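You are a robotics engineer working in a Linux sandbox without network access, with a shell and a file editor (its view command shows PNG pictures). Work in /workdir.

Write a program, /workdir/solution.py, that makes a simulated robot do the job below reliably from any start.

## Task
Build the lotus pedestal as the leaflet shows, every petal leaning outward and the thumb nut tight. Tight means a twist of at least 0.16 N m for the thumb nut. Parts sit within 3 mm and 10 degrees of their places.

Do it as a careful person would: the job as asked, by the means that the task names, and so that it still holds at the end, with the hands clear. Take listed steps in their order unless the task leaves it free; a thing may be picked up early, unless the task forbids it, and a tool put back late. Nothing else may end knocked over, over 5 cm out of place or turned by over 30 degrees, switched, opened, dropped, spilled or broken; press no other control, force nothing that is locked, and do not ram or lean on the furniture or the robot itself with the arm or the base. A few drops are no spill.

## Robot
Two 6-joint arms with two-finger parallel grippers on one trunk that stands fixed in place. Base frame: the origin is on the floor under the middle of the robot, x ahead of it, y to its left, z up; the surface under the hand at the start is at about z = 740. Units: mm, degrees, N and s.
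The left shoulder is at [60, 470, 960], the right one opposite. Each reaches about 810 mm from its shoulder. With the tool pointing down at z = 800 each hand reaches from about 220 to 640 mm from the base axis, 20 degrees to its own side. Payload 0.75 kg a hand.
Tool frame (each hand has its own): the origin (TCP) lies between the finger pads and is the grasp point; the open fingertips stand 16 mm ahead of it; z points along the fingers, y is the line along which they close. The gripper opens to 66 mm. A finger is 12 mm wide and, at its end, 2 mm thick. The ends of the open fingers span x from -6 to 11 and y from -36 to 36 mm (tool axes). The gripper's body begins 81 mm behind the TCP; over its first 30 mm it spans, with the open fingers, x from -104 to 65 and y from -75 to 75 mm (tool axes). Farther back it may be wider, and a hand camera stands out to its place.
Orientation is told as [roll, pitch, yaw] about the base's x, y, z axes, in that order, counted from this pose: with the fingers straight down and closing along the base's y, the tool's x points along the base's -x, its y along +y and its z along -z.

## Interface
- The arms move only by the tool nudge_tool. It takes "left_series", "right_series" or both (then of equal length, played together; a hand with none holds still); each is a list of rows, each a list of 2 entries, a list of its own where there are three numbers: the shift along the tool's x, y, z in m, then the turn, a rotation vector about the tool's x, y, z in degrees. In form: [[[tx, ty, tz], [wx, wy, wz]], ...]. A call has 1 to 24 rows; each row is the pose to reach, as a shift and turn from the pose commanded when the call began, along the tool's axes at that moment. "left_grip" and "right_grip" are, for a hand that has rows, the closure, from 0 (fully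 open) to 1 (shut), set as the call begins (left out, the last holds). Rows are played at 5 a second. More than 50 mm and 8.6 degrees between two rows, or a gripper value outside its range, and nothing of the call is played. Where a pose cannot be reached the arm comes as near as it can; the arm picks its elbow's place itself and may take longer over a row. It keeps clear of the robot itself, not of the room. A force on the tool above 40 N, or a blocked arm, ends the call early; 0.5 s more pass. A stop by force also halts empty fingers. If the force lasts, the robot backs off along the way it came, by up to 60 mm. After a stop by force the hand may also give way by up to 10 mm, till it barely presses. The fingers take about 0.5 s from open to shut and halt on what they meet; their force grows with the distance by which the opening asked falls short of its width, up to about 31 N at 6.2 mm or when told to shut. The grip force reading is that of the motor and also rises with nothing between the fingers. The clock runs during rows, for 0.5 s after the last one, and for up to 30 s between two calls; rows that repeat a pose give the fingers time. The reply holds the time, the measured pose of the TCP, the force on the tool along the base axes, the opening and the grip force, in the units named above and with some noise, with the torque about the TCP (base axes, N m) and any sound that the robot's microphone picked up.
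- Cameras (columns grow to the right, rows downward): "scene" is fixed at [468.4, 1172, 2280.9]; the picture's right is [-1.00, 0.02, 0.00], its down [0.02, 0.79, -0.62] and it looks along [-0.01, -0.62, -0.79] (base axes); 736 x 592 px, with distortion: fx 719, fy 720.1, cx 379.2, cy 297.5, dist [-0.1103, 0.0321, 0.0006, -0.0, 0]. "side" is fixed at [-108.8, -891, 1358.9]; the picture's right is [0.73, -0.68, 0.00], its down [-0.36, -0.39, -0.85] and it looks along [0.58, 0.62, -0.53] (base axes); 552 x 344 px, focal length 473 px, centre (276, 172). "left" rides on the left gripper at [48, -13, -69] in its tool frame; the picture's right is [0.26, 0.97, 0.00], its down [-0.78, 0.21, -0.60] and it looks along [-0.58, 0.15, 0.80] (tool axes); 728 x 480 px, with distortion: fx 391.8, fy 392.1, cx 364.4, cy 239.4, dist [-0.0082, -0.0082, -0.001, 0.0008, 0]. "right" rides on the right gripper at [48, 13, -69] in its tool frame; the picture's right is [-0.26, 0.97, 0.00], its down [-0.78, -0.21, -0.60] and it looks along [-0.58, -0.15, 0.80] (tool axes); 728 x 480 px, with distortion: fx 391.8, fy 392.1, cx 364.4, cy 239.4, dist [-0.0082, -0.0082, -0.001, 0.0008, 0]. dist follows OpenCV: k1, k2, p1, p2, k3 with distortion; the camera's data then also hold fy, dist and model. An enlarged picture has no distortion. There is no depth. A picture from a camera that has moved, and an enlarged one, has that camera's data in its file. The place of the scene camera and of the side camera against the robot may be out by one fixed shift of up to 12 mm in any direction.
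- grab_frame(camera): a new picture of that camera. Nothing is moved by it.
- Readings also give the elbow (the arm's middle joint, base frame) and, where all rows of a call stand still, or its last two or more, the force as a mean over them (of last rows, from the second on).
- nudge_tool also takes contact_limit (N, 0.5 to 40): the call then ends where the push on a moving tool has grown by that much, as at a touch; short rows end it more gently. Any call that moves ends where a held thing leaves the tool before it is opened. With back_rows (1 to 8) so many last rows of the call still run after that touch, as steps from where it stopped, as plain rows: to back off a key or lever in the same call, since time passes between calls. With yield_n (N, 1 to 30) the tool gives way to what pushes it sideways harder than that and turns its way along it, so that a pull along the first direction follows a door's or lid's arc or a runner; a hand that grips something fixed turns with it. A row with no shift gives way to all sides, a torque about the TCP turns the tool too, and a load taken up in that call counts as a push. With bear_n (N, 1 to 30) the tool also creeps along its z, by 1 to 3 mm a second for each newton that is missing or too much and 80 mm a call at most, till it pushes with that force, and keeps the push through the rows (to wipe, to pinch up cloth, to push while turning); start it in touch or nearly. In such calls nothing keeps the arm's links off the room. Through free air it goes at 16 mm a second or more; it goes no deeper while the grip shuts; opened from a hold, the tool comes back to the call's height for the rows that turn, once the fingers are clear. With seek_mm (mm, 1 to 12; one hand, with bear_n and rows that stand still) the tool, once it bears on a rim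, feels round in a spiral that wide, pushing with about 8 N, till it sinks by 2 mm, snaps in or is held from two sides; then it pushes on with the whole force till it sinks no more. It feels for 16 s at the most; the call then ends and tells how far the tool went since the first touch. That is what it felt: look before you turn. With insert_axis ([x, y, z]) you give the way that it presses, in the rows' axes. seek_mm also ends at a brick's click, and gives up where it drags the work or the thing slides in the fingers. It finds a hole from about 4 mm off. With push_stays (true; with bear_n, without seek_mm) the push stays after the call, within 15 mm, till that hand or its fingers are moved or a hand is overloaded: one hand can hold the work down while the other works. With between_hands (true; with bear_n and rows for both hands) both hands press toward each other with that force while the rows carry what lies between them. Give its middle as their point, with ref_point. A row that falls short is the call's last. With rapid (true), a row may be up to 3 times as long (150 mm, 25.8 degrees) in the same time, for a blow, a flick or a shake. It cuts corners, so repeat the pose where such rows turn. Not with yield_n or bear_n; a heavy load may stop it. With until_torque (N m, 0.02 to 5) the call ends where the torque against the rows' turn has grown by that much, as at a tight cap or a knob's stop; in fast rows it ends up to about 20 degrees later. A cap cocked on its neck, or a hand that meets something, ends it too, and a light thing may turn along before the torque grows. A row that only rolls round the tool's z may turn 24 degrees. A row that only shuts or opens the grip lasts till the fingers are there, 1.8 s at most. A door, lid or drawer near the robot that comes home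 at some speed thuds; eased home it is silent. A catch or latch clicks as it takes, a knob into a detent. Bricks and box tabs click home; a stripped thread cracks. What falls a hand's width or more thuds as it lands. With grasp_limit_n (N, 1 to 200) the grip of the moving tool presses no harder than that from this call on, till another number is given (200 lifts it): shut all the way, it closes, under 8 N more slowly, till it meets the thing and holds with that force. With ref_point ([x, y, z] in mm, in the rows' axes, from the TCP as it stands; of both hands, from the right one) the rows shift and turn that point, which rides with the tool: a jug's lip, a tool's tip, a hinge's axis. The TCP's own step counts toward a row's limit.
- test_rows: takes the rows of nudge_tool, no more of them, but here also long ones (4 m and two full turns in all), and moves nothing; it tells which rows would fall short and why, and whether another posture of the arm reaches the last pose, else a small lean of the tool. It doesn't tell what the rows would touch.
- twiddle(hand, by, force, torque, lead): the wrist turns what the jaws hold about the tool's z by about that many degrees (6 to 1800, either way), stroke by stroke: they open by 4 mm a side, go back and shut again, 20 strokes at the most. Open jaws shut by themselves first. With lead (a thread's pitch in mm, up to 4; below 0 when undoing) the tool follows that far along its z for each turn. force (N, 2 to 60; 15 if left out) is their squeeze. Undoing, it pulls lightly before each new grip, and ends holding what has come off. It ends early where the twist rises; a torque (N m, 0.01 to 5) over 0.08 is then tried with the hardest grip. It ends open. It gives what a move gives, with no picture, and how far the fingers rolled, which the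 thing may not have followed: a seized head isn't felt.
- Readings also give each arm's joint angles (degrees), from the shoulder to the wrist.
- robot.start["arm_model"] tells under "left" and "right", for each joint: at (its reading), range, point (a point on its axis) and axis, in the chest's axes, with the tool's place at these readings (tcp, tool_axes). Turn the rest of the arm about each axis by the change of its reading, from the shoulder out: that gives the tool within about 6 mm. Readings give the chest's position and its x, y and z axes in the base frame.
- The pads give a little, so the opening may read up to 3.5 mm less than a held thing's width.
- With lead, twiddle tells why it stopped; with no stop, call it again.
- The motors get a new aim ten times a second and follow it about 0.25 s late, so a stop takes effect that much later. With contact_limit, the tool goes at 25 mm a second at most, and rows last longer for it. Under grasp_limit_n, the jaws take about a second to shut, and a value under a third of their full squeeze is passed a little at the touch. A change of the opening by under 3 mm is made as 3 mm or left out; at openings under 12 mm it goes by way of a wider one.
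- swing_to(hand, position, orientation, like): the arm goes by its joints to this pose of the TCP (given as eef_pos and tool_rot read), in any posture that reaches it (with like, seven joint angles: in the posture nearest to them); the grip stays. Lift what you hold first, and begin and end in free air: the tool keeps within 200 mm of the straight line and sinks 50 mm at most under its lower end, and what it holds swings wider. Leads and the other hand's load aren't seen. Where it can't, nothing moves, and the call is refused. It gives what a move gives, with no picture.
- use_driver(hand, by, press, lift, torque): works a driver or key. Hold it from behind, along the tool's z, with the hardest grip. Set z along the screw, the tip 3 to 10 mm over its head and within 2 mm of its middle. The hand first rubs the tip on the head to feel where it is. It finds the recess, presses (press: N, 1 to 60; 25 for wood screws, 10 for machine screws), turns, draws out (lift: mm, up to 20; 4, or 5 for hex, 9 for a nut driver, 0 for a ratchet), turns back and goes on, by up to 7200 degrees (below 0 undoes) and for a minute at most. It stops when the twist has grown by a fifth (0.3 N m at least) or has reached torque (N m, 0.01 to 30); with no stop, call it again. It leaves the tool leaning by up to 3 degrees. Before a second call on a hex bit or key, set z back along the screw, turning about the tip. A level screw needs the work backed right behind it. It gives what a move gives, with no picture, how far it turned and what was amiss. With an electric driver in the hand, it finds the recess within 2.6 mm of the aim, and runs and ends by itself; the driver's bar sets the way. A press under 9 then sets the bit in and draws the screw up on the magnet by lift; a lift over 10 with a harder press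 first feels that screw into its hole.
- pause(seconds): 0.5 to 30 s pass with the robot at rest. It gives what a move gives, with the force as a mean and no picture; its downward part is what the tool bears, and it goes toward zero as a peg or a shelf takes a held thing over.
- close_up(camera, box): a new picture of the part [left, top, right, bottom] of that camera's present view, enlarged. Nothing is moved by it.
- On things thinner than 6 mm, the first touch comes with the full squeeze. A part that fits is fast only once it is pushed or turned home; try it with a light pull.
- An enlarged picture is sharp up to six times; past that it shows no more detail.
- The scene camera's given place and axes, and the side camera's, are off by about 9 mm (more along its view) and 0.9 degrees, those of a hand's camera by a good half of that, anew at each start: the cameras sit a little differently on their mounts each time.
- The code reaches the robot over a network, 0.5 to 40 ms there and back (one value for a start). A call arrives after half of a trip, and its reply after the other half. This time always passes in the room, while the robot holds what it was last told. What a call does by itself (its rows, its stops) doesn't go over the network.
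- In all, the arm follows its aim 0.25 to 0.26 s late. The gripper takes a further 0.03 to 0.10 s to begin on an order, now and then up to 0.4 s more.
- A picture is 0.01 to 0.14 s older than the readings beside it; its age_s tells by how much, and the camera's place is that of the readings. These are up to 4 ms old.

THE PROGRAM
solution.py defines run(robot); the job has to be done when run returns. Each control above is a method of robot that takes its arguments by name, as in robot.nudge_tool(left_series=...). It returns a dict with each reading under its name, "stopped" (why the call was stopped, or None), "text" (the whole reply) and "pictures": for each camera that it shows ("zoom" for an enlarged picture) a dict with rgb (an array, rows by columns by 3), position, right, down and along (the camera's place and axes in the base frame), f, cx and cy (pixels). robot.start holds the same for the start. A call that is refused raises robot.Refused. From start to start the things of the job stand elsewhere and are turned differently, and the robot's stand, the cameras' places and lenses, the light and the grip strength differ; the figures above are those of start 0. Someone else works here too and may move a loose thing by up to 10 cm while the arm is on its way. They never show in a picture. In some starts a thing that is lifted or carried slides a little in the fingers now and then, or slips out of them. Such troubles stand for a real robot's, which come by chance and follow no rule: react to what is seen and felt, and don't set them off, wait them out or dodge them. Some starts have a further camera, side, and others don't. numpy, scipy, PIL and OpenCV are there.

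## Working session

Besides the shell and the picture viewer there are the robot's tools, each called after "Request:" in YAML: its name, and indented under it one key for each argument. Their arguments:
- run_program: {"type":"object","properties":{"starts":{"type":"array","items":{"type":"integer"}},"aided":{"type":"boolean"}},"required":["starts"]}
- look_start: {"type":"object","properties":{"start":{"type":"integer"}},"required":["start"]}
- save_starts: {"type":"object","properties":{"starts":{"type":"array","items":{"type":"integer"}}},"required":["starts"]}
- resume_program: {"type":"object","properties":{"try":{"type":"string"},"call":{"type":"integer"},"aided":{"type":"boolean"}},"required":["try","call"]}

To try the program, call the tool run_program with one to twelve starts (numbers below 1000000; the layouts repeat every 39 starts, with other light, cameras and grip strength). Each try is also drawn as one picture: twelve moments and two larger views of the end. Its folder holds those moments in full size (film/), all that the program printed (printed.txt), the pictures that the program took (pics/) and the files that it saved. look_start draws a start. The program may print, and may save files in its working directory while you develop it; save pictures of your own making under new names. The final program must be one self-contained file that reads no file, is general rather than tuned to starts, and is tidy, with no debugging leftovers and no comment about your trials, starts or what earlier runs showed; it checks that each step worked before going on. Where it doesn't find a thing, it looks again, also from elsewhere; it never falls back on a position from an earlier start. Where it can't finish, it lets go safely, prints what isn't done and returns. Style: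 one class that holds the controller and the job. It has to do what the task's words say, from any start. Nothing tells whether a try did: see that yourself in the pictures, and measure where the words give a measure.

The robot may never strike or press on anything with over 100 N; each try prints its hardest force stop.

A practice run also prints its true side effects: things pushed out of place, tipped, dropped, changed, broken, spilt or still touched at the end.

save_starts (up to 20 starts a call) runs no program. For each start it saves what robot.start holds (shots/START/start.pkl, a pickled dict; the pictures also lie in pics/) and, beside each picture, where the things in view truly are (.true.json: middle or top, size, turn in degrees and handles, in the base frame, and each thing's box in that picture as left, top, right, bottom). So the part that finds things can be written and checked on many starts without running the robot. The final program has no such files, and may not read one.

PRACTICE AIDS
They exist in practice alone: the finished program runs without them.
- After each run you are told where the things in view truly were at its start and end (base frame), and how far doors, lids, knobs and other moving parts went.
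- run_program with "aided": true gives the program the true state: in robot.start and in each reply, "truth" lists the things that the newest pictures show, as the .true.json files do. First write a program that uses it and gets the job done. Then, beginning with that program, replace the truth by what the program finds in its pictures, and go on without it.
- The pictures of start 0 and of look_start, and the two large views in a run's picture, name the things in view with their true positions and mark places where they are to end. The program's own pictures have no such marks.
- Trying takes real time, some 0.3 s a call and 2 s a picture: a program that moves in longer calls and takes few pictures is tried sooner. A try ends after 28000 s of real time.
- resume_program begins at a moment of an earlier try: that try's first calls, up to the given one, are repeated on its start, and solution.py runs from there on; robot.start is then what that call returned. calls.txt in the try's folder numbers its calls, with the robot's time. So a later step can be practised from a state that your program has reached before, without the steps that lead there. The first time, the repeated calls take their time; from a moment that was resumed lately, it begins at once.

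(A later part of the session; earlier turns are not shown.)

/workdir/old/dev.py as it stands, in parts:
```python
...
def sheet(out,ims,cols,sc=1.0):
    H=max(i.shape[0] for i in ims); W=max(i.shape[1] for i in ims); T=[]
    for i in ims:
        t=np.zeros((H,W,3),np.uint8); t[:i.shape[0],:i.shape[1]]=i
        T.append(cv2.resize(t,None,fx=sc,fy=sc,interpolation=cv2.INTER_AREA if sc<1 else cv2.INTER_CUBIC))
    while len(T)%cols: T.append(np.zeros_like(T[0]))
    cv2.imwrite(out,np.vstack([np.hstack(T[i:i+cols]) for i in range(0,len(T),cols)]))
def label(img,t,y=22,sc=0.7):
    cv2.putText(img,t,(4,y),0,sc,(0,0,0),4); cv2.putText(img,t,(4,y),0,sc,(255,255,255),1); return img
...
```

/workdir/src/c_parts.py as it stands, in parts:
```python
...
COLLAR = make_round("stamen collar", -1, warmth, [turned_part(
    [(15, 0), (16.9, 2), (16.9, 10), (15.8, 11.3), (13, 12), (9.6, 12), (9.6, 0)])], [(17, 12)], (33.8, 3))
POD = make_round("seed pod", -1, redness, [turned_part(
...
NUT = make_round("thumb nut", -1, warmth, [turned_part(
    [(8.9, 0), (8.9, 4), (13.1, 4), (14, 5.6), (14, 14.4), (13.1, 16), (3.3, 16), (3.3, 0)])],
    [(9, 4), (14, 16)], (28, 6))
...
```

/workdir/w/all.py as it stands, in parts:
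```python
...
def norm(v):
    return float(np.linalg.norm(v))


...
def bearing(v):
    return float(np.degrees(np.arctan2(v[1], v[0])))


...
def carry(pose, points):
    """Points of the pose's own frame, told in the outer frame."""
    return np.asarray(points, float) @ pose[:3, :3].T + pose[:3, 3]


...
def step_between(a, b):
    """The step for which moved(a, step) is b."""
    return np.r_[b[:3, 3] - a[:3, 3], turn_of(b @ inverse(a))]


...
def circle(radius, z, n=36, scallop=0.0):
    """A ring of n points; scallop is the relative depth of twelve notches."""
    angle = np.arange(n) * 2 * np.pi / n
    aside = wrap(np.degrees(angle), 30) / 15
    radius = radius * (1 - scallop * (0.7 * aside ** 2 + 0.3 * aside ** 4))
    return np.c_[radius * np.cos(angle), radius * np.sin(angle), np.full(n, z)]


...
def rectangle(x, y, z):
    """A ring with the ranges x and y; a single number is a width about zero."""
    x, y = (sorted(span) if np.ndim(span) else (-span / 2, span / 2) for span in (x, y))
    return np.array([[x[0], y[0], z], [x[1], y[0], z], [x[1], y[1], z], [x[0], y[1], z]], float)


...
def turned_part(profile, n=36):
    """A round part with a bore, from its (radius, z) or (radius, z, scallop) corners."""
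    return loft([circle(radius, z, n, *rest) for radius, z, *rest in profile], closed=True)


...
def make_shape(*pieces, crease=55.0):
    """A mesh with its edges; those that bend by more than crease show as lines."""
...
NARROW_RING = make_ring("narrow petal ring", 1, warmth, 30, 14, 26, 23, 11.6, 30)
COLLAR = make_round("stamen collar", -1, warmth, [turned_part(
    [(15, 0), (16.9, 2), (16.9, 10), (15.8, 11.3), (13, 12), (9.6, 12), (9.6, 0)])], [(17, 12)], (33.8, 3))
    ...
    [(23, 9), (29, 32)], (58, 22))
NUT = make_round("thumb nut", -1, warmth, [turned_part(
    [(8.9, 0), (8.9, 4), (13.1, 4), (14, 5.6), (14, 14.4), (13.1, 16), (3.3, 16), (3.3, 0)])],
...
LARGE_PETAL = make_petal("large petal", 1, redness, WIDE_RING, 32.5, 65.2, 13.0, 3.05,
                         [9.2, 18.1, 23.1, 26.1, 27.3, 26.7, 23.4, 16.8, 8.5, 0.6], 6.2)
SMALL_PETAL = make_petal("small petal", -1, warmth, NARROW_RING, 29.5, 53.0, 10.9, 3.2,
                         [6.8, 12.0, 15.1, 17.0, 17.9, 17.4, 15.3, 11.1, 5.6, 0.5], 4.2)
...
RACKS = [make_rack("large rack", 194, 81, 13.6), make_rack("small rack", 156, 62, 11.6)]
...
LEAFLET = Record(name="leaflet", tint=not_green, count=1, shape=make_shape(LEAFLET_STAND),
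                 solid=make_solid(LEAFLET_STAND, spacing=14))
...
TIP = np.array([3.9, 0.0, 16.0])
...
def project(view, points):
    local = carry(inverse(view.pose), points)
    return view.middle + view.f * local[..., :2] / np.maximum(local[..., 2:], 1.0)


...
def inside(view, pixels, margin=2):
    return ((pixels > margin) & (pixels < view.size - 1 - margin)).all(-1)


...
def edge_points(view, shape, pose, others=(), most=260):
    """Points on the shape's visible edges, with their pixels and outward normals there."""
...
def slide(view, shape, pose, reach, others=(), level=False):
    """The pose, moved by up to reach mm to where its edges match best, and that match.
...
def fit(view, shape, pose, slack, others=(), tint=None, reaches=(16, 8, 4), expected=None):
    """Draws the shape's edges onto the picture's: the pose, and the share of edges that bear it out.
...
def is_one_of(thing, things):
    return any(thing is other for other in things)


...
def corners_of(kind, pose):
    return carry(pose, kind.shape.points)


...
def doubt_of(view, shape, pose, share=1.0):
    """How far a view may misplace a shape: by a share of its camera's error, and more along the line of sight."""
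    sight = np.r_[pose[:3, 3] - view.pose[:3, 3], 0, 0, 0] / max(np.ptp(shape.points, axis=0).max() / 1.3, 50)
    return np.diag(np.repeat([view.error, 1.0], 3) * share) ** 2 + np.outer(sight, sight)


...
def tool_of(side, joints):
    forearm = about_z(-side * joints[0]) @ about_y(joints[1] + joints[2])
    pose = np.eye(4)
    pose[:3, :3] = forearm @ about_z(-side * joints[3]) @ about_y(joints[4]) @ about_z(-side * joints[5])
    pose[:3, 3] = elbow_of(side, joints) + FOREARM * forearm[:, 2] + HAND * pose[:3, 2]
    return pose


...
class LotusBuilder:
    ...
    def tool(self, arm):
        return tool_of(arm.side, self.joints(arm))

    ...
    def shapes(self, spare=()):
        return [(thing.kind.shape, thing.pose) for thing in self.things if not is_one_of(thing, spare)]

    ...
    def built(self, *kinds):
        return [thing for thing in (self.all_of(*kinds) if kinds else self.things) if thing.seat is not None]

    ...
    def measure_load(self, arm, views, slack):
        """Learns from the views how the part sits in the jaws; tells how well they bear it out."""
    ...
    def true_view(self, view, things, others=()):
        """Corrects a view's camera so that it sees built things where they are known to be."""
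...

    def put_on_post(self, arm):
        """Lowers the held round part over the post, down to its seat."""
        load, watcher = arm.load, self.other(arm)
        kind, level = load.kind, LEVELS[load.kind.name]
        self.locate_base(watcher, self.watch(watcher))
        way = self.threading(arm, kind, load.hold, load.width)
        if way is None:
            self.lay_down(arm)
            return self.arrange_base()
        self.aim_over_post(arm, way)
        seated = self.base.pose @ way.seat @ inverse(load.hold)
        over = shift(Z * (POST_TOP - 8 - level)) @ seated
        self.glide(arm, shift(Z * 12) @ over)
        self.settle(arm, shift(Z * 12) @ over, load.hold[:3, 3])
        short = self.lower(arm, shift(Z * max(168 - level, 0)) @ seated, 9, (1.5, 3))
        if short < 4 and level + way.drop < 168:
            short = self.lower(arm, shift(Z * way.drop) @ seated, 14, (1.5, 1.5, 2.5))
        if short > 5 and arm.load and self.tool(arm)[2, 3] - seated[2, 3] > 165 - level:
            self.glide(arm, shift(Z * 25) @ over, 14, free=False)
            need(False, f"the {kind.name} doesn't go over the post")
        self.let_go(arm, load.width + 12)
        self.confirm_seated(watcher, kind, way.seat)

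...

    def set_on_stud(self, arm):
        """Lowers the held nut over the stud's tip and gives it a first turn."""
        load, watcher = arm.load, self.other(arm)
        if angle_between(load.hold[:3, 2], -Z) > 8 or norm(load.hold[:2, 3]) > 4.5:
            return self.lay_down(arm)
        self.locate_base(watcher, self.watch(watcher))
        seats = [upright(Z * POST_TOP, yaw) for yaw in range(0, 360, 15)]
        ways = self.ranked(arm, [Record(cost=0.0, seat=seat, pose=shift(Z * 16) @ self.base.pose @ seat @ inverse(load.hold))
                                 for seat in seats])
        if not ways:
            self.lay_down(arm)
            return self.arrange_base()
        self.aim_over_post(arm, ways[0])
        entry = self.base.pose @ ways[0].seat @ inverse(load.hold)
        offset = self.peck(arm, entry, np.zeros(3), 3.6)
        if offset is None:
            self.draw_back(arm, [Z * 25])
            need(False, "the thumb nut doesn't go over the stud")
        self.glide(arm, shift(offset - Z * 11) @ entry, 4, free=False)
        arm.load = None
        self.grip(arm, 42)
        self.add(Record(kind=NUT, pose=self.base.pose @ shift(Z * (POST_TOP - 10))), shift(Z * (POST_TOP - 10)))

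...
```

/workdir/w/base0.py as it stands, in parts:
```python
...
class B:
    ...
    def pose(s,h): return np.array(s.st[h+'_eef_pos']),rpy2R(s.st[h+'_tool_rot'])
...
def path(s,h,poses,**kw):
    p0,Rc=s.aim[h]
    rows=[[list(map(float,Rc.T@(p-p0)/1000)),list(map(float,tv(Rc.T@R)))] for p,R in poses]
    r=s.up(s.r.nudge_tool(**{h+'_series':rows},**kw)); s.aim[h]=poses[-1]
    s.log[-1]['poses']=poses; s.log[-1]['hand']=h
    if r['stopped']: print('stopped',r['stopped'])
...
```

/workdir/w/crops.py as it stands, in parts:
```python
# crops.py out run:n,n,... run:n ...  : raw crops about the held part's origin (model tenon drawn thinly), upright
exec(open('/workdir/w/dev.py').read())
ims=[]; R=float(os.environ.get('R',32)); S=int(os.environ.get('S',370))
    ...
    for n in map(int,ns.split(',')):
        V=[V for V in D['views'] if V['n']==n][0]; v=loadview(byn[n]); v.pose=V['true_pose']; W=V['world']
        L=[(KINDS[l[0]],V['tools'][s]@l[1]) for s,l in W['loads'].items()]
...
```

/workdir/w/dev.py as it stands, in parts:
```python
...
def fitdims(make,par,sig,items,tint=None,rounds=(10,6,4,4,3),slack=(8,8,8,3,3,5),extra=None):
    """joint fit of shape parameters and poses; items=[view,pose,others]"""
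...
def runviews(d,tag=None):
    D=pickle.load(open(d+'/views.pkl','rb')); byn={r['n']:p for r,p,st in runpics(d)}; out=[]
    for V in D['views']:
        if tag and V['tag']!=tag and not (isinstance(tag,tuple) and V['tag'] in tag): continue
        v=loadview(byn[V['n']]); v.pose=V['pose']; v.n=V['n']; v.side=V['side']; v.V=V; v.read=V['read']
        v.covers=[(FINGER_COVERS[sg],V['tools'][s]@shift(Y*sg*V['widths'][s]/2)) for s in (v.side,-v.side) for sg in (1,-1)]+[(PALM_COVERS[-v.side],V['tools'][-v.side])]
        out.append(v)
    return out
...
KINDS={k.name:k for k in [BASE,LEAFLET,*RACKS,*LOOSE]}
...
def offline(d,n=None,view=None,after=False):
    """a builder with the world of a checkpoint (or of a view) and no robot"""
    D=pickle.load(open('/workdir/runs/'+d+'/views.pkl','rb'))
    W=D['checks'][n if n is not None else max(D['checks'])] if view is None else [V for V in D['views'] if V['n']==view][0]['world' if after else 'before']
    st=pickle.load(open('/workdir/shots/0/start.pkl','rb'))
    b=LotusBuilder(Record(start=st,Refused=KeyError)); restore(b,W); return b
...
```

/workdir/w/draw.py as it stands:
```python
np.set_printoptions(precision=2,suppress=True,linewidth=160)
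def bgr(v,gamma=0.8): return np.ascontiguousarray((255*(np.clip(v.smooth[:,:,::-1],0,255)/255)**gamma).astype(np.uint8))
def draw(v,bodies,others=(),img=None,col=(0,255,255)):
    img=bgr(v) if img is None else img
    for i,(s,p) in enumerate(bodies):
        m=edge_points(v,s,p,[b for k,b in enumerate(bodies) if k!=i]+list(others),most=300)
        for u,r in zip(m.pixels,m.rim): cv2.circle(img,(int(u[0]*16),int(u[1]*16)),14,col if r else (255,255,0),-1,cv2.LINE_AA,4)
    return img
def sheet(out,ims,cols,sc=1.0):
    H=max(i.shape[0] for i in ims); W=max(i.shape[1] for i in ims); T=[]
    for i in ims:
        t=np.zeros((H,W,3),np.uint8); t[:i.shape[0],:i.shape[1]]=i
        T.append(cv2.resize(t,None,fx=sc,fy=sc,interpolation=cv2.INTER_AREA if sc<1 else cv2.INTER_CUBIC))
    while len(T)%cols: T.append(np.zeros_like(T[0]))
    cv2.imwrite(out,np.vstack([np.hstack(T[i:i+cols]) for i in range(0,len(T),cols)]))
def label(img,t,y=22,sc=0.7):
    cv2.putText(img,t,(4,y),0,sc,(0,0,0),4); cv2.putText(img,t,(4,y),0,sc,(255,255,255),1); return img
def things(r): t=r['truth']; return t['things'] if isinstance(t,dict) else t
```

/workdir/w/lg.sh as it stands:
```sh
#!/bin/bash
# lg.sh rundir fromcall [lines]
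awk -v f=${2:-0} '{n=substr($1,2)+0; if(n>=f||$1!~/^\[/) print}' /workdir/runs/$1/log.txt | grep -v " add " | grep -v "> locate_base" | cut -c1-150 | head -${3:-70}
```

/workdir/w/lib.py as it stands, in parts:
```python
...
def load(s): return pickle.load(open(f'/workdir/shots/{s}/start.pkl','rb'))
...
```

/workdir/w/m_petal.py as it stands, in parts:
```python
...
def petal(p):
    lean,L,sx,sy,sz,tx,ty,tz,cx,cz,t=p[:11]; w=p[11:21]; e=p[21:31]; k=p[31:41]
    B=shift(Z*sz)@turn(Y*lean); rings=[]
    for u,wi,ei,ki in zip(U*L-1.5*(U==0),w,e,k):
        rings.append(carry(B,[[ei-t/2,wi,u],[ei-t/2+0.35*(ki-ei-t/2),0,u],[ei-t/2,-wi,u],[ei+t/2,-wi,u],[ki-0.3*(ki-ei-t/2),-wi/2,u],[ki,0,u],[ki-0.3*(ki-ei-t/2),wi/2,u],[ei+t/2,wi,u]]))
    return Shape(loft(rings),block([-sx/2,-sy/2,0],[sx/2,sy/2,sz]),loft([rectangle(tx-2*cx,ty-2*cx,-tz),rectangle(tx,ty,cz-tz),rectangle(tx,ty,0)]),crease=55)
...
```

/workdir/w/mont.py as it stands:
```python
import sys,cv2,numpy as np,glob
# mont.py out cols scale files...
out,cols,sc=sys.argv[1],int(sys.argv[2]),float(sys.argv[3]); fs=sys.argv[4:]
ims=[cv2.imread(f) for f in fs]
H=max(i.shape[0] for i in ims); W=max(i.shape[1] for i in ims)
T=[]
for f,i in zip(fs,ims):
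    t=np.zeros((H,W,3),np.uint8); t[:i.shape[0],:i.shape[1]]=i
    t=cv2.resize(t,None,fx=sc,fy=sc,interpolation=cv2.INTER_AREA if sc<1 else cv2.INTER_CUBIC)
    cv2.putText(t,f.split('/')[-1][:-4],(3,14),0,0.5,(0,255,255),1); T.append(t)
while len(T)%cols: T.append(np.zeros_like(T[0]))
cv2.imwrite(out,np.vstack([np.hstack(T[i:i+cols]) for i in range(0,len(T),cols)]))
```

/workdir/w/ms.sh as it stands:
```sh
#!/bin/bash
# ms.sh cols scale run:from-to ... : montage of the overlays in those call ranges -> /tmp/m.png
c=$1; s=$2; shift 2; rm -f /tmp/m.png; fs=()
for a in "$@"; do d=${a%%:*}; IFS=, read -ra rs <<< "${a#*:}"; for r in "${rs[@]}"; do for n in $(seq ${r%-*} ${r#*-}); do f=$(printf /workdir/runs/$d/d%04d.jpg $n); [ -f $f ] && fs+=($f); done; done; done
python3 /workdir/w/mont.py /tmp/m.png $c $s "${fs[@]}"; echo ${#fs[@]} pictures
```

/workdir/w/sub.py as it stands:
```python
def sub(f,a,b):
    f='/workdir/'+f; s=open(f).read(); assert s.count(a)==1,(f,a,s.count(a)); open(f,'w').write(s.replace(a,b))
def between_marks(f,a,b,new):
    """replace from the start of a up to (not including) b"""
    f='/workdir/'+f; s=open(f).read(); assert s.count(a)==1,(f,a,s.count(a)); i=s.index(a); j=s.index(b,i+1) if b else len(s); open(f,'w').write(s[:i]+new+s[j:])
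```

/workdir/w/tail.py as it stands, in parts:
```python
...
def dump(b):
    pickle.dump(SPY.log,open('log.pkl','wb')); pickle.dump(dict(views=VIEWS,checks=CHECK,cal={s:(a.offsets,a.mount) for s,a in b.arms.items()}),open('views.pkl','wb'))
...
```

View /tmp/m.png

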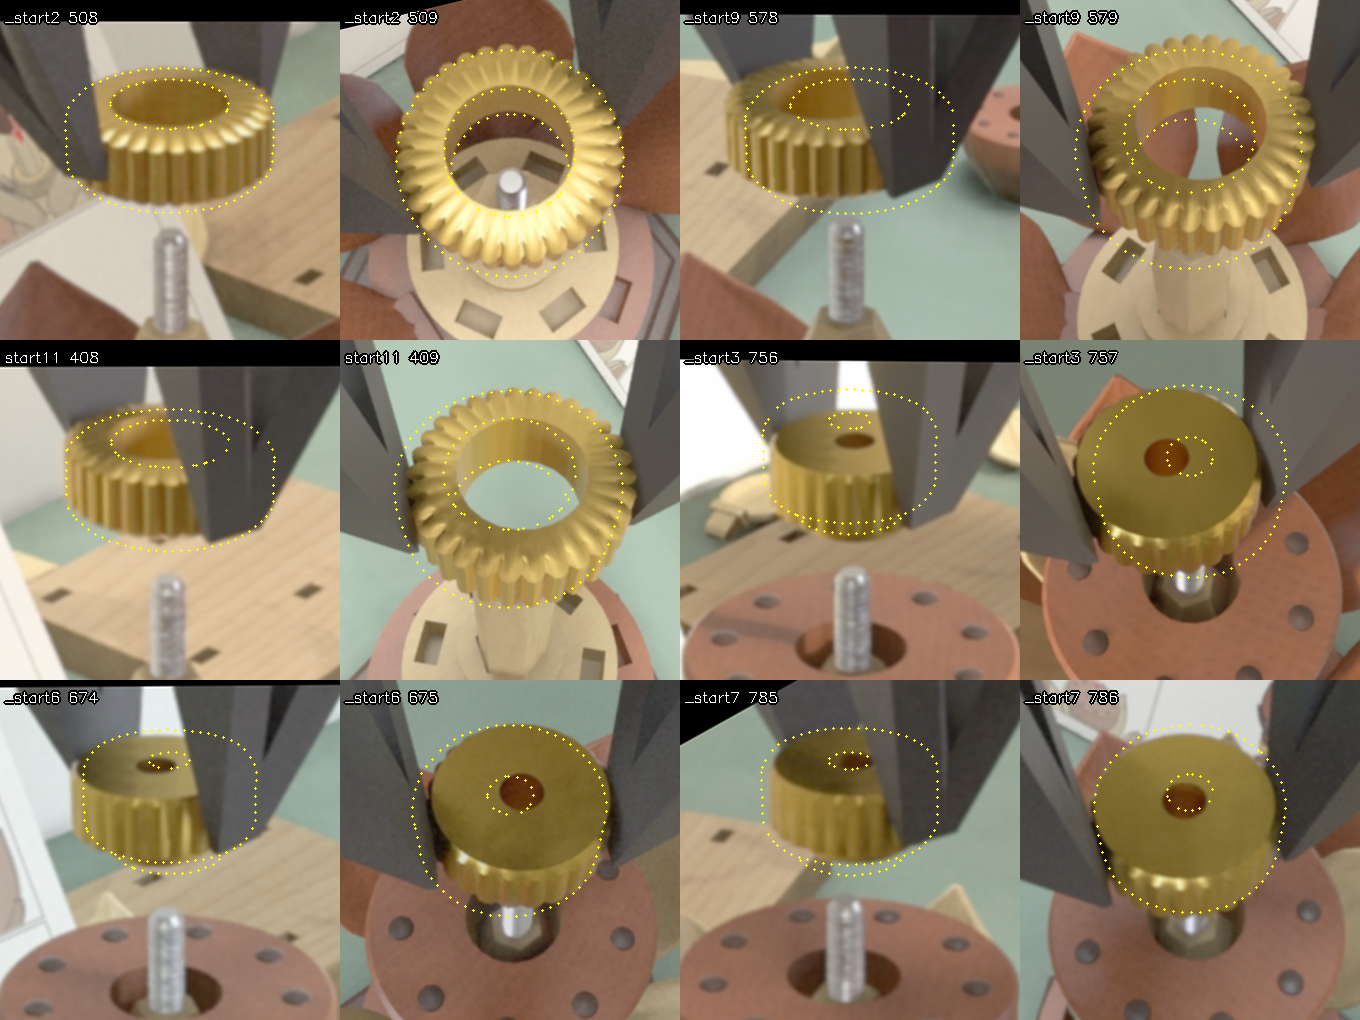

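```bash
cd /workdir; cat > /tmp/e3.py <<'E'
exec(open('/workdir/w/dev.py').read())
items={'stamen collar':[],'thumb nut':[]}
for d in sorted(glob.glob('/workdir/runs/024_start*')):
    seen={}
    for v in runviews(d,('put_on_post','set_on_stud','take')):
        W=v.V['world']
        for s,l in W['loads'].items():
            if l[0] in items and v.V['before']['loads']:
                P=v.V['tools'][s]@l[1]; v.pose=v.V['true_pose']; sc=v.f/norm(P[:3,3]-v.pose[:3,3])
                key=(l[0],v.side==(s),v.V['tag'])
                if sc>2 and inside(v,project(v,P[:3,3]),40) and seen.get(key,0)<1: seen[key]=1; v.slopes=None; v.d=d; v.own=v.side==s; items[l[0]].append([v,P,[]])
pickle.dump(items,open('/tmp/brass.pkl','wb')); print({k:len(x) for k,x in items.items()})
def collar(p): return make_shape(turned_part([(p[0],0),(p[1],p[2]),(p[1],p[3]),(p[4],p[5]),(p[6],12),(p[7],12),(p[7],0)]),crease=62)
def nut(p): return make_shape(turned_part([(p[0],0),(p[0],p[1]),(p[2],p[1]),(p[3],p[4]),(p[3],p[5]),(p[6],p[8]-0.3),(p[6],p[8]),(p[7],p[8]),(p[7],0)]),crease=62)
for name,make,p0,sig in (('stamen collar',collar,[15,16.9,2,10,15.8,11.3,13,9.6],[1,.7,1,1,.7,.4,1,.05]),('thumb nut',nut,[8.9,4,13.1,14,5.6,14.4,13.1,3.3,16],[.4,.5,.7,.5,1,1,.7,.4,.4])):
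    its=items[name]; K=KINDS[name]
    for it in its:
        P,_=slide(it[0],K.shape,it[1],5); it[1]=fit(it[0],K.shape,P,[2,2,2,3,3,3],[],K.tint,(12,8,5)).pose
    p,sd,sup=fitdims(make,p0,sig,its,K.tint,rounds=(10,8,6,6,5),slack=(1.5,1.5,1.5,3,3,3))
    print(name,p,sd,np.round(np.sort(sup),2))
    pickle.dump((p,[it[1] for it in its]),open('/tmp/'+name[-3:]+'.pkl','wb'))
    ims=[]
    for v,P,_ in its[:12]:
        c=carry(P,Z*6); u=project(v,c); r=24*v.f/norm(c-v.pose[:3,3]); M=cv2.getRotationMatrix2D(tuple(map(float,u)),bearing(project(v,c+Z*5)-u)+90,120/r); M[:,2]+=120-u
        im=cv2.warpAffine(bgr(v,.7),M,(240,240),flags=cv2.INTER_CUBIC)
        for q in edge_points(v,make(p),P,[],70).pixels@M[:,:2].T+M[:,2]: cv2.circle(im,(int(q[0]),int(q[1])),1,(255,0,0),-1)
        ims.append(im)
    globals().setdefault('A',[]).extend(ims)
sheet('/tmp/m.png',A,6)
E
rm -f /tmp/m.png; python3 /tmp/e3.py
```

```text
{'stamen collar': 27, 'thumb nut': 24}
stamen collar [14.07 16.87  2.09 10.91 16.38 11.35 13.    9.64] [0.14 0.03 0.04 0.03 0.33 0.26 1.   0.02] [0.71 0.71 0.72 0.72 0.73 0.74 0.74 0.74 0.74 0.75 0.76 0.76 0.77 0.78 0.78 0.79 0.79 0.8  0.85 0.91 0.92 0.92 0.92 0.94 0.96 0.97 0.97]
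thumb nut [ 7.61  2.99 12.44 14.2   4.87 12.76 13.31  3.38 14.93] [0.29 0.26 0.34 0.05 0.19 0.19 0.05 0.01 0.17] [0.5  0.75 0.75 0.8  0.81 0.81 0.81 0.81 0.82 0.82 0.83 0.84 0.84 0.84 0.85 0.86 0.86 0.87 0.87 0.87 0.87 0.87 0.87 0.87]
```

View /tmp/m.png

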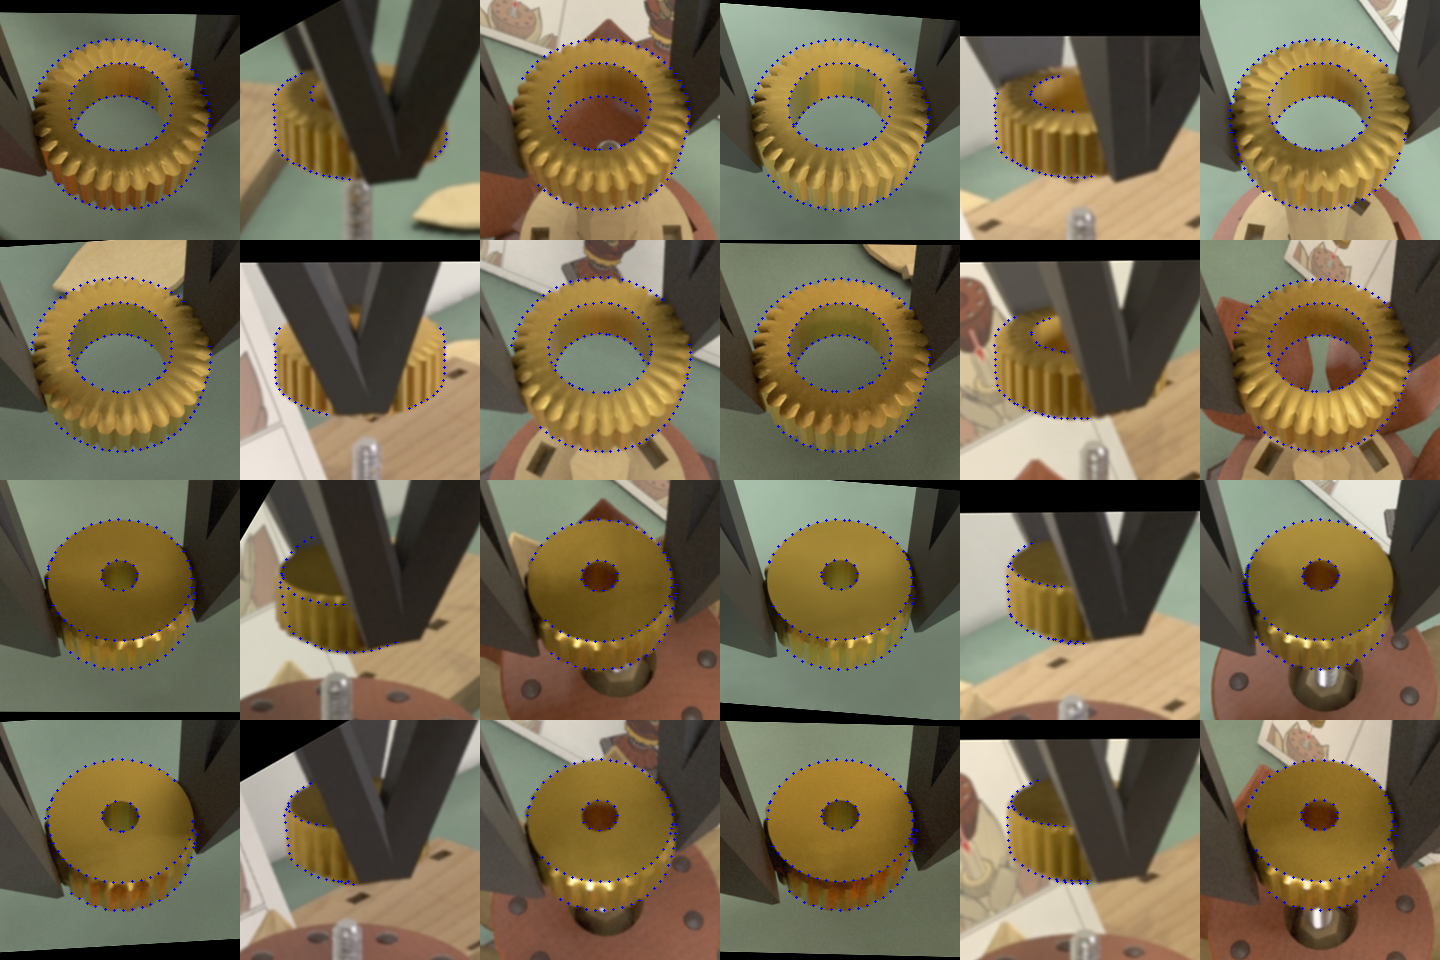

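```bash
cd /workdir; cat > /tmp/p.py <<'E'
exec(open('/workdir/w/sub.py').read())
sub('src/c_parts.py',"[(15, 0), (16.9, 2), (16.9, 10), (15.8, 11.3), (13, 12), (9.6, 12), (9.6, 0)])], [(17, 12)], (33.8, 3))",
 "[(14.1, 0), (16.9, 2.1), (16.9, 10.9), (16.4, 11.4), (13, 12), (9.6, 12), (9.6, 0)])], [(17, 12)], (33.8, 3))")
sub('src/c_parts.py',"[(8.9, 0), (8.9, 4), (13.1, 4), (14, 5.6), (14, 14.4), (13.1, 16), (3.3, 16), (3.3, 0)])],",
 "[(8.9, 0), (8.9, 4), (12.5, 4), (14.2, 5.9), (14.2, 13.8), (13.3, 16), (3.4, 16), (3.4, 0)])],")
E
python3 /tmp/p.py; cat > /tmp/e4.py <<'E'
exec(open('/workdir/w/dev.py').read())
import re
out={}
for d in sorted(glob.glob('/workdir/runs/024_start*')):
    log=open(d+'/log.txt').read(); byn={v.n:v for v in runviews(d,('put_on_post','set_on_stud'))}; cnt={}
    for a,c in re.findall(r'true_view view(\d+) [^\n]*\n[^\n]*true_view view(\d+) [^\n]*\n[^\n]*measure_load',log):
        if int(a) not in byn: continue
        b=offline(os.path.basename(d),view=int(a)); arm=[x for x in b.arms.values() if x.load][0]; kind=arm.load.kind
        cnt[kind.name]=cnt.get(kind.name,0)+1
        if cnt[kind.name]>(2 if kind in (NUT,COLLAR) else 1): continue
        views=[byn[int(a)],byn[int(c)]]; part=b.tool(arm)@arm.load.hold
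        for v in views: b.true_view(v,b.built(),[(kind.shape,part)])
        s=b.measure_load(arm,views,[3,3,3,4,4,4]); P=b.tool(arm)@arm.load.hold
        each=[fit(v,kind.shape,P,doubt_of(v,kind.shape,P),b.shapes(),kind.tint,(9,4)) for v in views]
        out.setdefault(kind.name,[]).append(s)
        if s<0.62 or norm(step_between(part,P)[:3])>5: print(d[-7:],a,kind.name,round(s,2),[(round(e.support,2),round(e.share,2)) for e in each],np.round(step_between(part,P),1))
for k,v in out.items(): print(k,np.round(np.sort(v),2))
E
python3 /tmp/e4.py
```

```text
start12 344 narrow petal ring 0.82 [(0.74, np.float64(0.61)), (0.91, np.float64(0.6))] [-0.5 -0.4 -6.6 -0.1  0.4 -1.9]
_start6 315 narrow petal ring 0.54 [(0.25, np.float64(0.57)), (0.77, np.float64(0.64))] [-0.1 -0.  -0.1 -0.   0.1 -0.1]
petal skirt [0.69 0.76 0.77 0.78 0.78 0.79 0.8  0.81 0.82 0.82]
ribbed bead [0.66 0.77 0.78 0.78 0.8  0.81 0.81 0.82 0.84 0.85]
flower plate [0.71 0.78 0.8  0.81 0.82 0.83 0.85 0.86 0.87 0.87]
wide petal ring [0.88 0.89 0.89 0.91 0.91 0.92 0.92 0.92 0.92 0.93]
narrow petal ring [0.54 0.74 0.78 0.78 0.78 0.82 0.83 0.85 0.86]
stamen collar [0.79 0.8  0.8  0.82 0.82 0.83 0.84 0.85 0.85 0.85 0.85 0.87 0.88 0.88]
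seed pod [0.73 0.77 0.77 0.78 0.78 0.79 0.8  0.8 ]
thumb nut [0.79 0.79 0.79 0.8  0.84 0.85 0.85 0.86 0.86 0.87 0.89]
```

```bash
cd /workdir; for s in 2 3 6 7 9 15 0 5 11 12; do echo "== $s"; grep -h -A0 "> drag\|plan_petal_grasp" runs/024_start$s/log.txt | grep -B1 "> drag" | grep -v "^--" | sed -E 's/ [0-9]+s\] +/ /; s/plan_petal_grasp (left|right) -> //; s/width=[0-9.]+ //; s/opening=[0-9.]+ //; s/ petal//; s/> drag//' | paste - - | awk '{$1=""; print}' | cut -c1-130 | head -9; done
```

```text
== 2
 {style=(15,28,0) cost=4.95 room=1.45} [412 left large@[687.4 319.4 747.1]
 None [443 left large@[666.7 247.9 747.5]
 {style=(45,28,0) cost=5.35 room=3.07} [455 left large@[672.3 365.1 747.3]
 {style=(-57,-40,180) cost=4.04 room=8.14} [464 left large@[662.7 432.0 747.3]
 {style=(15,40,0) cost=4.26 room=2.72} [707 right small@[577.6 -326.3 750.0]
 None [818 right small@[647.5 -360.8 745.7]
 left thumb nut@[611.9 160.0 746.2] [2941 right thumb nut@[436.0 -84.8 749.9]
 right thumb nut@[435.7 -88.1 749.7] [2949 right thumb nut@[436.4 -84.0 751.9]
 right thumb nut@[429.0 -45.8 752.3] [2958 right thumb nut@[418.4 -62.6 756.0]
== 3
 {style=(45,40,180) cost=6.32 room=3.47} [474 left large@[680.8 407.8 745.0]
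 {style=(30,28,0) cost=4.73 room=3.59} [503 left large@[682.7 422.6 745.0]
 {style=(30,28,0) cost=4.53 room=5.01} [531 left large@[682.2 440.7 745.3]
 {style=(15,28,0) cost=4.75 room=1.42} [561 left large@[684.8 464.0 745.2]
 {style=(30,28,0) cost=4.84 room=3.70} [574 left large@[683.2 485.8 745.7]
== 6
 {style=(45,40,0) cost=8.14 room=0.69} [575 right small@[777.2 -366.8 746.3]
 None [585 right small@[748.6 -274.7 746.6]
 {style=(45,40,180) cost=6.74 room=3.61} [591 right small@[779.2 -376.6 747.6]
 {style=(45,40,180) cost=6.76 room=3.50} [603 right small@[780.2 -382.4 747.1]
 {style=(45,40,180) cost=6.63 room=4.33} [614 right small@[781.8 -389.8 747.3]
== 7
 None [676 right small@[651.0 -382.6 744.6]
 None [686 right small@[660.5 -469.5 744.2]
 {style=(-30,40,180) cost=5.47 room=3.70} [696 right small@[654.1 -487.2 744.2]
 None [707 right small@[651.1 -486.9 744.3]
 None [718 right small@[638.3 -491.9 744.2]
== 9
 None [356 left large@[666.7 221.4 754.7]
 {style=(-57,-40,180) cost=5.10 room=6.96} [458 left large@[719.1 348.9 745.5]
 {style=(-57,-28,0) cost=4.30 room=10.00} [487 left large@[700.9 350.6 746.3]
 None [500 left large@[707.9 401.1 746.6]
 {style=(-57,-28,0) cost=4.35 room=10.00} [513 left large@[702.8 418.8 746.3]
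 {style=(-57,-28,0) cost=4.29 room=10.00} [528 left large@[693.3 427.1 746.3]
== 15
 {style=(-30,28,180) cost=5.07 room=0.91} [418 left large@[566.0 140.2 762.9]
 None [428 left large@[544.8 279.7 763.8]
 None [443 left large@[525.0 277.5 759.3]
 {style=(45,28,0) cost=6.10 room=1.30} [883 right small@[487.1 -308.2 745.6]
 None [1034 right small@[661.8 -378.8 745.4]
 None [1038 right small@[661.7 -378.5 746.0]
 None [1042 right small@[661.9 -378.0 745.2]
 None [1046 right small@[662.7 -378.9 746.7]
 None [1050 right small@[661.7 -378.1 745.6]
== 0
== 5
== 11
== 12
 {style=(-57,40,180) cost=8.60 room=1.06} [524 right small@[484.6 -366.5 746.9]
 {style=(57,40,0) cost=8.56 room=2.06} [630 right small@[690.4 -379.4 747.6]
 {style=(30,40,0) cost=5.89 room=2.15} [656 right small@[693.2 -384.5 747.4]
```

```bash
cd /workdir; bash w/lg.sh 024_start3 468 24 | cut -c1-120; cat > /tmp/e5.py <<'E'
exec(open('/workdir/w/dev.py').read())
d=sys.argv[1]; a,c=int(sys.argv[2]),int(sys.argv[3])
b=offline(d,view=int(sys.argv[4]),after=True); print('table',b.table[:3,3],bearing(b.table[:2,0]))
L=pickle.load(open('/workdir/runs/'+d+'/log.pkl','rb'))
for e in L:
    if a<=e['n']<=c and 'aim' in e and e['tag']=='drag':
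        s=1 if 'left_series' in e['kw'] else -1; arm=b.arms[s]; T=tool_of(s,e['read'][s]+arm.offsets); A=tool_of(s,e['aim'][s]+arm.offsets)
        print(e['n'],'tip',carry(T,TIP),'aim',carry(A,TIP),'z',T[:3,2],'F',e[arm.name+'_ft_force'],e['kw'].get(arm.name+'_series'))
E
python3 /tmp/e5.py 024_start3 474 490 472;  bash w/ms.sh 4 0.5 024_start3:470-575 >/dev/null; cd runs/024_start3; python3 - <<'E'
import pickle,os
D=pickle.load(open('views.pkl','rb')); ns=[V['n'] for V in D['views'] if 470<=V['n']<=600 and V['tag']=='inspect']; print(ns)
os.system('python3 /workdir/w/mont.py /tmp/m.png 3 0.62 '+' '.join(f'd{n:04d}.jpg' for n in ns[:6]))
E
```

```text
[469 707s]    grip right -> 35.90
[471 708s]  > inspect left large petal@[681.3 408.2 745.0]
[474 714s]  plan_petal_grasp left -> {width=55.98 style=(45,40,180) cost=6.32 opening=66 room=3.47}
[474 714s]  > drag left large petal@[680.8 407.8 745.0]
[476 718s]   settle left -> 1.65
[479 724s] > fetch large petal
[479 724s]  > inspect left large petal@[681.6 587.8 745.0]
[483 731s]   identify_afresh large petal@[681.6 587.8 745.0] -> large petal@[681.6 587.8 745.0] cpu 4
[483 731s]   !! inspect RuntimeError("the large petal isn't where it was")
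[483 731s] > fetch large petal
[483 731s]  > search_for large petal
[483 731s]   > survey left 30.40
[500 764s]  > inspect left large petal@[683.3 422.0 745.2]
[503 771s]  plan_petal_grasp left -> {width=55.17 style=(30,28,0) cost=4.73 opening=66 room=3.59}
[503 771s]  > drag left large petal@[682.7 422.6 745.0]
[505 775s]   settle left -> 0.64
[508 782s] > fetch large petal
[508 782s]  > inspect left large petal@[661.4 602.7 745.0]
[512 789s]   identify_afresh large petal@[661.4 602.7 745.0] -> large petal@[661.4 602.7 745.0]
[512 789s]   !! inspect RuntimeError("the large petal isn't where it was")
[512 789s] > fetch large petal
[512 789s]  > search_for large petal
[512 789s]   > survey left -44.83
[529 817s]  > inspect left large petal@[683.0 440.9 745.4]
[474, 481, 483, 503, 510, 512, 531, 539, 541, 561, 570, 572, 574, 581]Traceback (most recent call last):
  File "/tmp/e5.py", line 3, in <module>
    b=offline(d,view=int(sys.argv[4]),after=True); print('table',b.table[:3,3],bearing(b.table[:2,0]))
  File "<string>", line 78, in offline
IndexError: list index out of range
```

View /tmp/m.png

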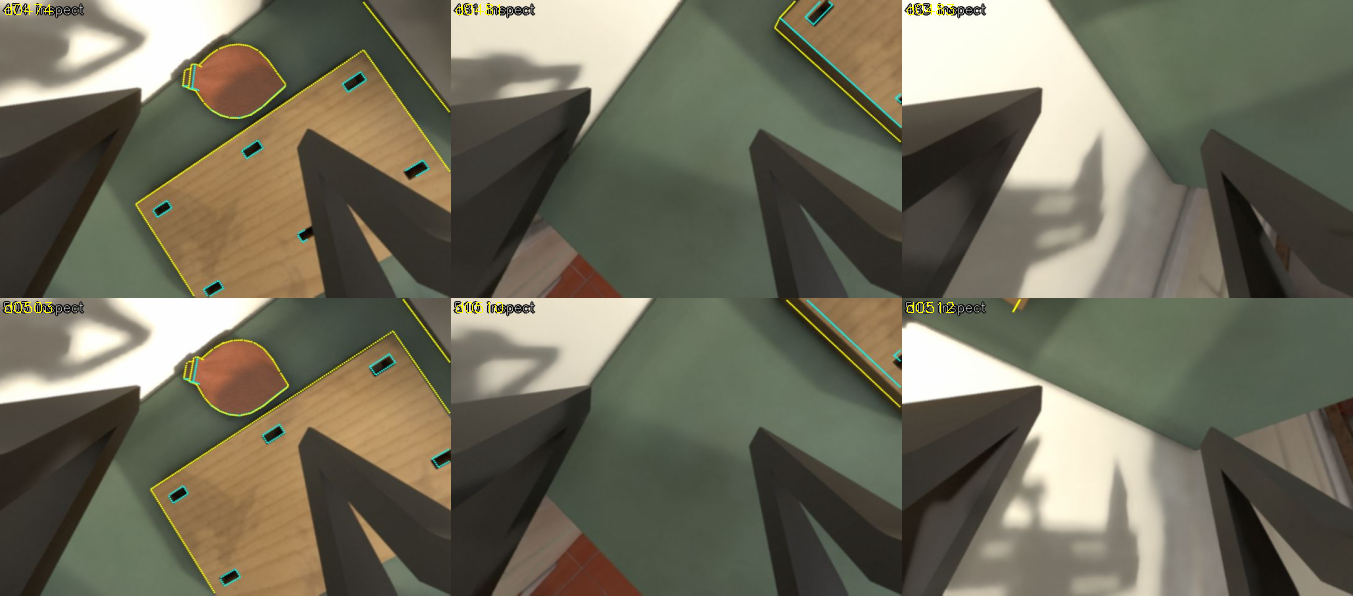

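```bash
cd /workdir; python3 /tmp/e5.py 024_start3 474 490 474; python3 /tmp/e5.py 024_start3 503 509 503;  python3 /tmp/e5.py 024_start9 458 466 458; python3 /tmp/e5.py 024_start6 575 583 575; python3 /tmp/e5.py 024_start7 686 693 686; grep -h "> inspect" runs/024_start{6,7,9}/log.txt | awk '{n=substr($1,2)+0; if((n>456&&n<490)||(n>575&&n<600)||(n>686&&n<700))print}' | cut -c1-90
```

```text
table [687.34  56.26 740.  ] -0.25
475 tip [651.55 376.65 782.12] aim [656.8  375.11 789.73] z [ 0.48 -0.26 -0.84] F [-6.6, 0.8, 2.5] 5
476 tip [662.66 369.46 757.79] aim [668.31 367.74 765.18] z [ 0.47 -0.26 -0.84] F [-5.8, 1.0, 2.1] 3
477 tip [663.9  370.07 746.34] aim [663.42 371.73 744.83] z [ 0.48 -0.26 -0.83] F [-1.0, -0.4, 6.8] 4
478 tip [662.48 544.96 741.34] aim [665.96 552.38 747.96] z [ 0.47 -0.28 -0.84] F [-5.6, -4.2, 3.8] 17
479 tip [659.5  549.75 790.1 ] aim [670.11 552.81 824.48] z [ 0.46 -0.27 -0.85] F [0.0, 0.0, -3.3] 5
table [687.34  56.26 740.  ] -0.25
504 tip [652.71 393.26 781.94] aim [657.83 391.08 790.76] z [ 0.49 -0.25 -0.84] F [-7.2, 0.5, 0.6] 9
505 tip [663.66 387.   757.01] aim [670.   383.91 766.04] z [ 0.48 -0.25 -0.84] F [-5.5, 0.2, 1.9] 3
506 tip [665.98 385.66 745.99] aim [670.3  383.88 750.71] z [ 0.48 -0.25 -0.84] F [-6.6, 0.1, 5.4] 4
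507 tip [641.98 567.22 741.43] aim [647.3  569.87 749.22] z [ 0.48 -0.25 -0.84] F [-4.7, -1.6, 1.8] 17
508 tip [641.18 569.08 792.83] aim [650.76 572.45 825.76] z [ 0.48 -0.24 -0.85] F [-0.5, -0.3, -2.9] 5
table [750.  -43.5 740. ] 0.0
459 tip [715.58 315.54 781.09] aim [721.08 314.1  792.44] z [ 0.54  0.07 -0.84] F [-8.9, 2.8, 1.5] 5
460 tip [727.2  318.53 756.34] aim [732.34 317.97 766.47] z [ 0.54  0.06 -0.84] F [-10.8, 2.4, 2.4] 3
461 tip [730.96 318.39 747.32] aim [734.79 315.04 753.03] z [ 0.55  0.07 -0.83] F [-9.6, 3.5, 6.0] 4
462 tip [648.12 319.11 742.26] aim [655.76 313.63 770.55] z [ 0.54  0.06 -0.84] F [7.6, -1.8, -3.0] 10
463 tip [647.4  318.26 796.93] aim [658.32 313.33 833.5 ] z [ 0.54  0.07 -0.84] F [-0.3, 1.2, -3.7] 5
table [795.57  12.6  740.  ] 0.25
577 tip [ 744.54 -376.95  779.85] aim [ 750.63 -375.97  791.29] z [ 0.63  0.09 -0.77] F [-8.3, -1.0, 2.0] 4
578 tip [ 759.08 -375.34  754.97] aim [ 764.65 -374.07  766.95] z [ 0.63  0.08 -0.77] F [-10.0, -2.0, 3.0] 3
579 tip [ 759.28 -375.36  754.88] aim [ 765.39 -373.97  768.09] z [ 0.63  0.08 -0.77] F [-9.3, -1.9, 2.6] 1
580 tip [ 762.17 -374.64  760.04] aim [ 772.6  -372.99  796.34] z [ 0.64  0.08 -0.77] F [-3.6, -0.9, -2.5] 1
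581 tip [ 763.62 -374.23  748.25] aim [ 763.72 -376.79  748.65] z [ 0.65  0.09 -0.76] F [-4.5, -1.0, 6.3] 4
582 tip [ 761.43 -468.86  743.31] aim [ 766.16 -477.32  752.92] z [ 0.64  0.09 -0.77] F [-11.8, 3.4, 4.9] 11
583 tip [ 759.52 -475.16  793.1 ] aim [ 767.92 -477.96  833.95] z [ 0.63  0.09 -0.77] F [5.6, -0.7, -2.7] 5
table [697.41  13.33 740.  ] 0.25
687 tip [ 652.96 -433.75  780.82] aim [ 654.99 -431.41  784.15] z [ 0.41 -0.12 -0.91] F [1.4, -0.5, 1.4] 16
688 tip [ 661.31 -436.54  752.62] aim [ 668.94 -436.02  761.18] z [ 0.4  -0.12 -0.91] F [-5.9, -0.5, 3.0] 3
689 tip [ 664.64 -436.03  753.72] aim [ 671.24 -435.75  762.3 ] z [ 0.41 -0.12 -0.91] F [-5.3, -0.1, 1.3] 1
690 tip [ 666.01 -435.83  743.24] aim [ 669.97 -435.97  746.55] z [ 0.41 -0.12 -0.9 ] F [-6.3, 0.3, 4.5] 4
691 tip [ 643.88 -472.86  741.97] aim [ 651.62 -475.86  764.93] z [ 0.41 -0.12 -0.9 ] F [7.0, 1.9, -0.3] 6
692 tip [ 645.12 -477.05  795.56] aim [ 655.02 -474.88  827.45] z [ 0.41 -0.12 -0.9 ] F [1.9, 0.5, -3.8] 5
[487 731s]  > inspect right small petal@[697.2 -506.8 746.6]
[583 890s]  > inspect right small petal@[749.0 -275.0 745.9]
[585 894s]  > inspect right small petal@[777.7 -466.8 746.3]
[589 901s]  > inspect right small petal@[779.6 -377.9 747.0]
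[597 919s]  > inspect right small petal@[779.5 -456.6 747.6]
[462 704s]  > inspect right small petal@[290.1 -377.6 746.4]
[475 723s]  > inspect right small petal@[438.1 -622.0 747.7]
[692 1050s]  > inspect right small petal@[638.6 -509.6 744.2]
[463 816s]  > inspect left large petal@[639.1 348.9 745.5]
[483 905s]  > inspect left large petal@[699.9 350.2 747.0]
```

```bash
cd /workdir; ls runs | cut -d_ -f1 | sort -u | tr '\n' ' '; cat > w/takes.py <<'E'
import re,glob,sys,collections
rows=[]
for f in sorted(sum([glob.glob(f'/workdir/runs/{p}*/log.txt') for p in sys.argv[1:]],[])):
    L=open(f).read().split('\n')
    for i,l in enumerate(L):
        m=re.search(r'\[(\d+) .*> take (\w+) (large|small) petal@\[(\S+) (\S+) (\S+)\].*width=(\S+) style=\(([^)]*)\) cost=(\S+) opening=(\S+) room=([^}]+)',l)
        if not m: continue
        res='ok'; ml=''; nxt=''
        for k in L[i+1:i+40]:
            if '!! take' in k: res=re.sub(r'.*Error\(.|.\)$','',k).replace('the ','').replace(m[3]+' petal ',''); break
            if 'measure_load' in k and not ml: ml=k.split('-> ')[1]
            if '> insert' in k: nxt='insert'; break
            if '> lay_down' in k: nxt='LAY'; break
            if '!! hand_over' in k: nxt='HO '+re.sub(r'.*Error\(.|.\)$','',k)[-25:]; break
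            if '> fetch' in k: break
        rows.append((f.split('/')[3],m[1],m[3],m[8],float(m[9]),float(m[11]),m[6],res,ml,nxt))
c=collections.defaultdict(collections.Counter)
for r in rows:
    st=r[3].split(','); key=(r[2],'face' if len(st)==2 else f'skew{abs(int(st[0]))}')
    c[key][(r[7][:22],r[9][:12])]+=1
for k in sorted(c): print(k,dict(c[k]))
if len(sys.argv)>1:
    for r in rows:
        st=r[3].split(',')
        if len(st)==3 and (abs(int(st[0]))>=30 or r[7]!='ok') and r[0][:3]>='023': print(*r)
E
python3 w/takes.py 01 02 | cut -c1-200 | head -70
```

```text
003 004 005 006 007 008 009 010 011 012 013 014 015 016 017 018 019 020 021 022 023 024 ('large', 'face') {("isn't where it was", ''): 3, ('ok', 'insert'): 4}
('large', 'skew0') {('ok', 'HO no way to'): 1, ('ok', 'insert'): 29}
('large', 'skew15') {('ok', 'insert'): 4, ('ok', 'LAY'): 1}
('large', 'skew30') {('ok', 'insert'): 2}
('large', 'skew45') {('ok', 'insert'): 2, ('ok', 'LAY'): 1, ('slipped', ''): 1}
('large', 'skew57') {('grip on failed', ''): 1, ('ok', 'insert'): 1}
('small', 'face') {("isn't where it was", ''): 6, ('ok', 'insert'): 1}
('small', 'skew0') {('ok', 'insert'): 31, ('ok', 'LAY'): 3}
('small', 'skew15') {('ok', 'LAY'): 3, ('ok', 'insert'): 3, ('ok', 'HO the small'): 1}
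('small', 'skew30') {('ok', 'LAY'): 1, ('ok', 'insert'): 3}
('small', 'skew57') {('grip on failed', ''): 1}
024_start0 373 large 30,0,0 2.24 6.54 748.2 ok 0.86 [-1.7 -1.8 -10.8 13.9 -0.8 -4.2] insert
024_start12 642 small 57,40,0 8.56 2.06 747.6 grip on failed  
024_start12 656 small 30,40,0 5.89 2.15 747.4 ok 0.81 [1.1 0.2 -0.4 -0.9 2.5 -1.2] LAY
024_start15 456 large 45,-40,180 3.87 0.74 763.7 ok 0.89 [0.6 -4.3 0.5 -3.9 0.2 8.4] insert
024_start15 500 large 45,-28,180 3.43 6.79 748.0 ok 0.80 [-0.8 -2.1 -0.2 -4.2 -1.3 0.9] LAY
024_start15 997 small -30,-28,180 2.88 4.22 745.5 ok 0.85 [-0.8 0.8 -0.3 0.2 -0.8 -0.1] insert
024_start2 720 small -30,-15,180 2.97 2.04 746.8 ok 0.85 [-0.7 0.6 -2.8 3.5 -0.7 1.3] insert
024_start2 780 small -30,15,0 2.98 4.19 745.3 ok 0.84 [-1.2 -0.3 -1.6 2.9 2.3 1.0] insert
024_start3 287 large 30,0,0 1.68 5.63 745.9 ok 0.81 [-1.8 0.0 -1.6 0.3 -0.4 -0.9] insert
024_start3 418 large -45,-28,180 3.97 2.76 745.8 ok 0.82 [-5.1 2.5 -2.5 3.6 1.8 -2.4] insert
024_start5 313 large 45,0,180 2.35 6.83 747.9 slipped  
```

```bash
cd /workdir; cat > w/plan2d.py <<'E'
def top_view(b,c,R=130,S=350,extra=()):
    im=np.full((S,S,3),(120,150,120),np.uint8); px=lambda P:np.c_[S/2-(P[:,1]-c[1])*S/2/R,S/2-(P[:,0]-c[0])*S/2/R].astype(np.int32)
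    cv2.fillConvexPoly(im,px(carry(b.table,rectangle((0,300),2400,0))),(230,230,230))
    for t in sorted(b.things,key=lambda t:corners_of(t.kind,t.pose)[:,2].max() if t.kind is not LEAFLET else 0):
        P=corners_of(t.kind,t.pose); col=(60,80,170) if t.kind is LARGE_PETAL else (150,210,230) if t.kind is SMALL_PETAL else (90,130,160) if is_one_of(t.kind,RACKS) else (200,200,255)
        for f in t.kind.shape.faces: cv2.fillConvexPoly(im,px(P[f]),col)
        cv2.polylines(im,[cv2.convexHull(px(P))],True,(0,0,0),1)
    for P,col in extra: cv2.polylines(im,[px(np.array(P))],False,col,1)
    return im
E
cat > /tmp/e6.py <<'E'
exec(open('/workdir/w/dev.py').read()); exec(open('/workdir/w/plan2d.py').read())
ims=[]
for s,n,c in ((2,412,(687,319)),(2,818,(647,-361)),(2,707,(577,-326)),(7,676,(651,-383)),(9,356,(667,221)),(9,458,(719,349)),(15,1034,(662,-379)),(12,524,(485,-366)),(12,630,(690,-379)),(6,575,(777,-367)),(15,883,(487,-308)),(15,418,(566,140))):
    b=offline(f'024_start{s}',view=n,after=True); ims.append(label(top_view(b,c),f'{s}:{n}',sc=.5))
sheet('/tmp/m.png',ims,4)
E
rm -f /tmp/m.png; python3 /tmp/e6.py
```

```text
(no output)
```

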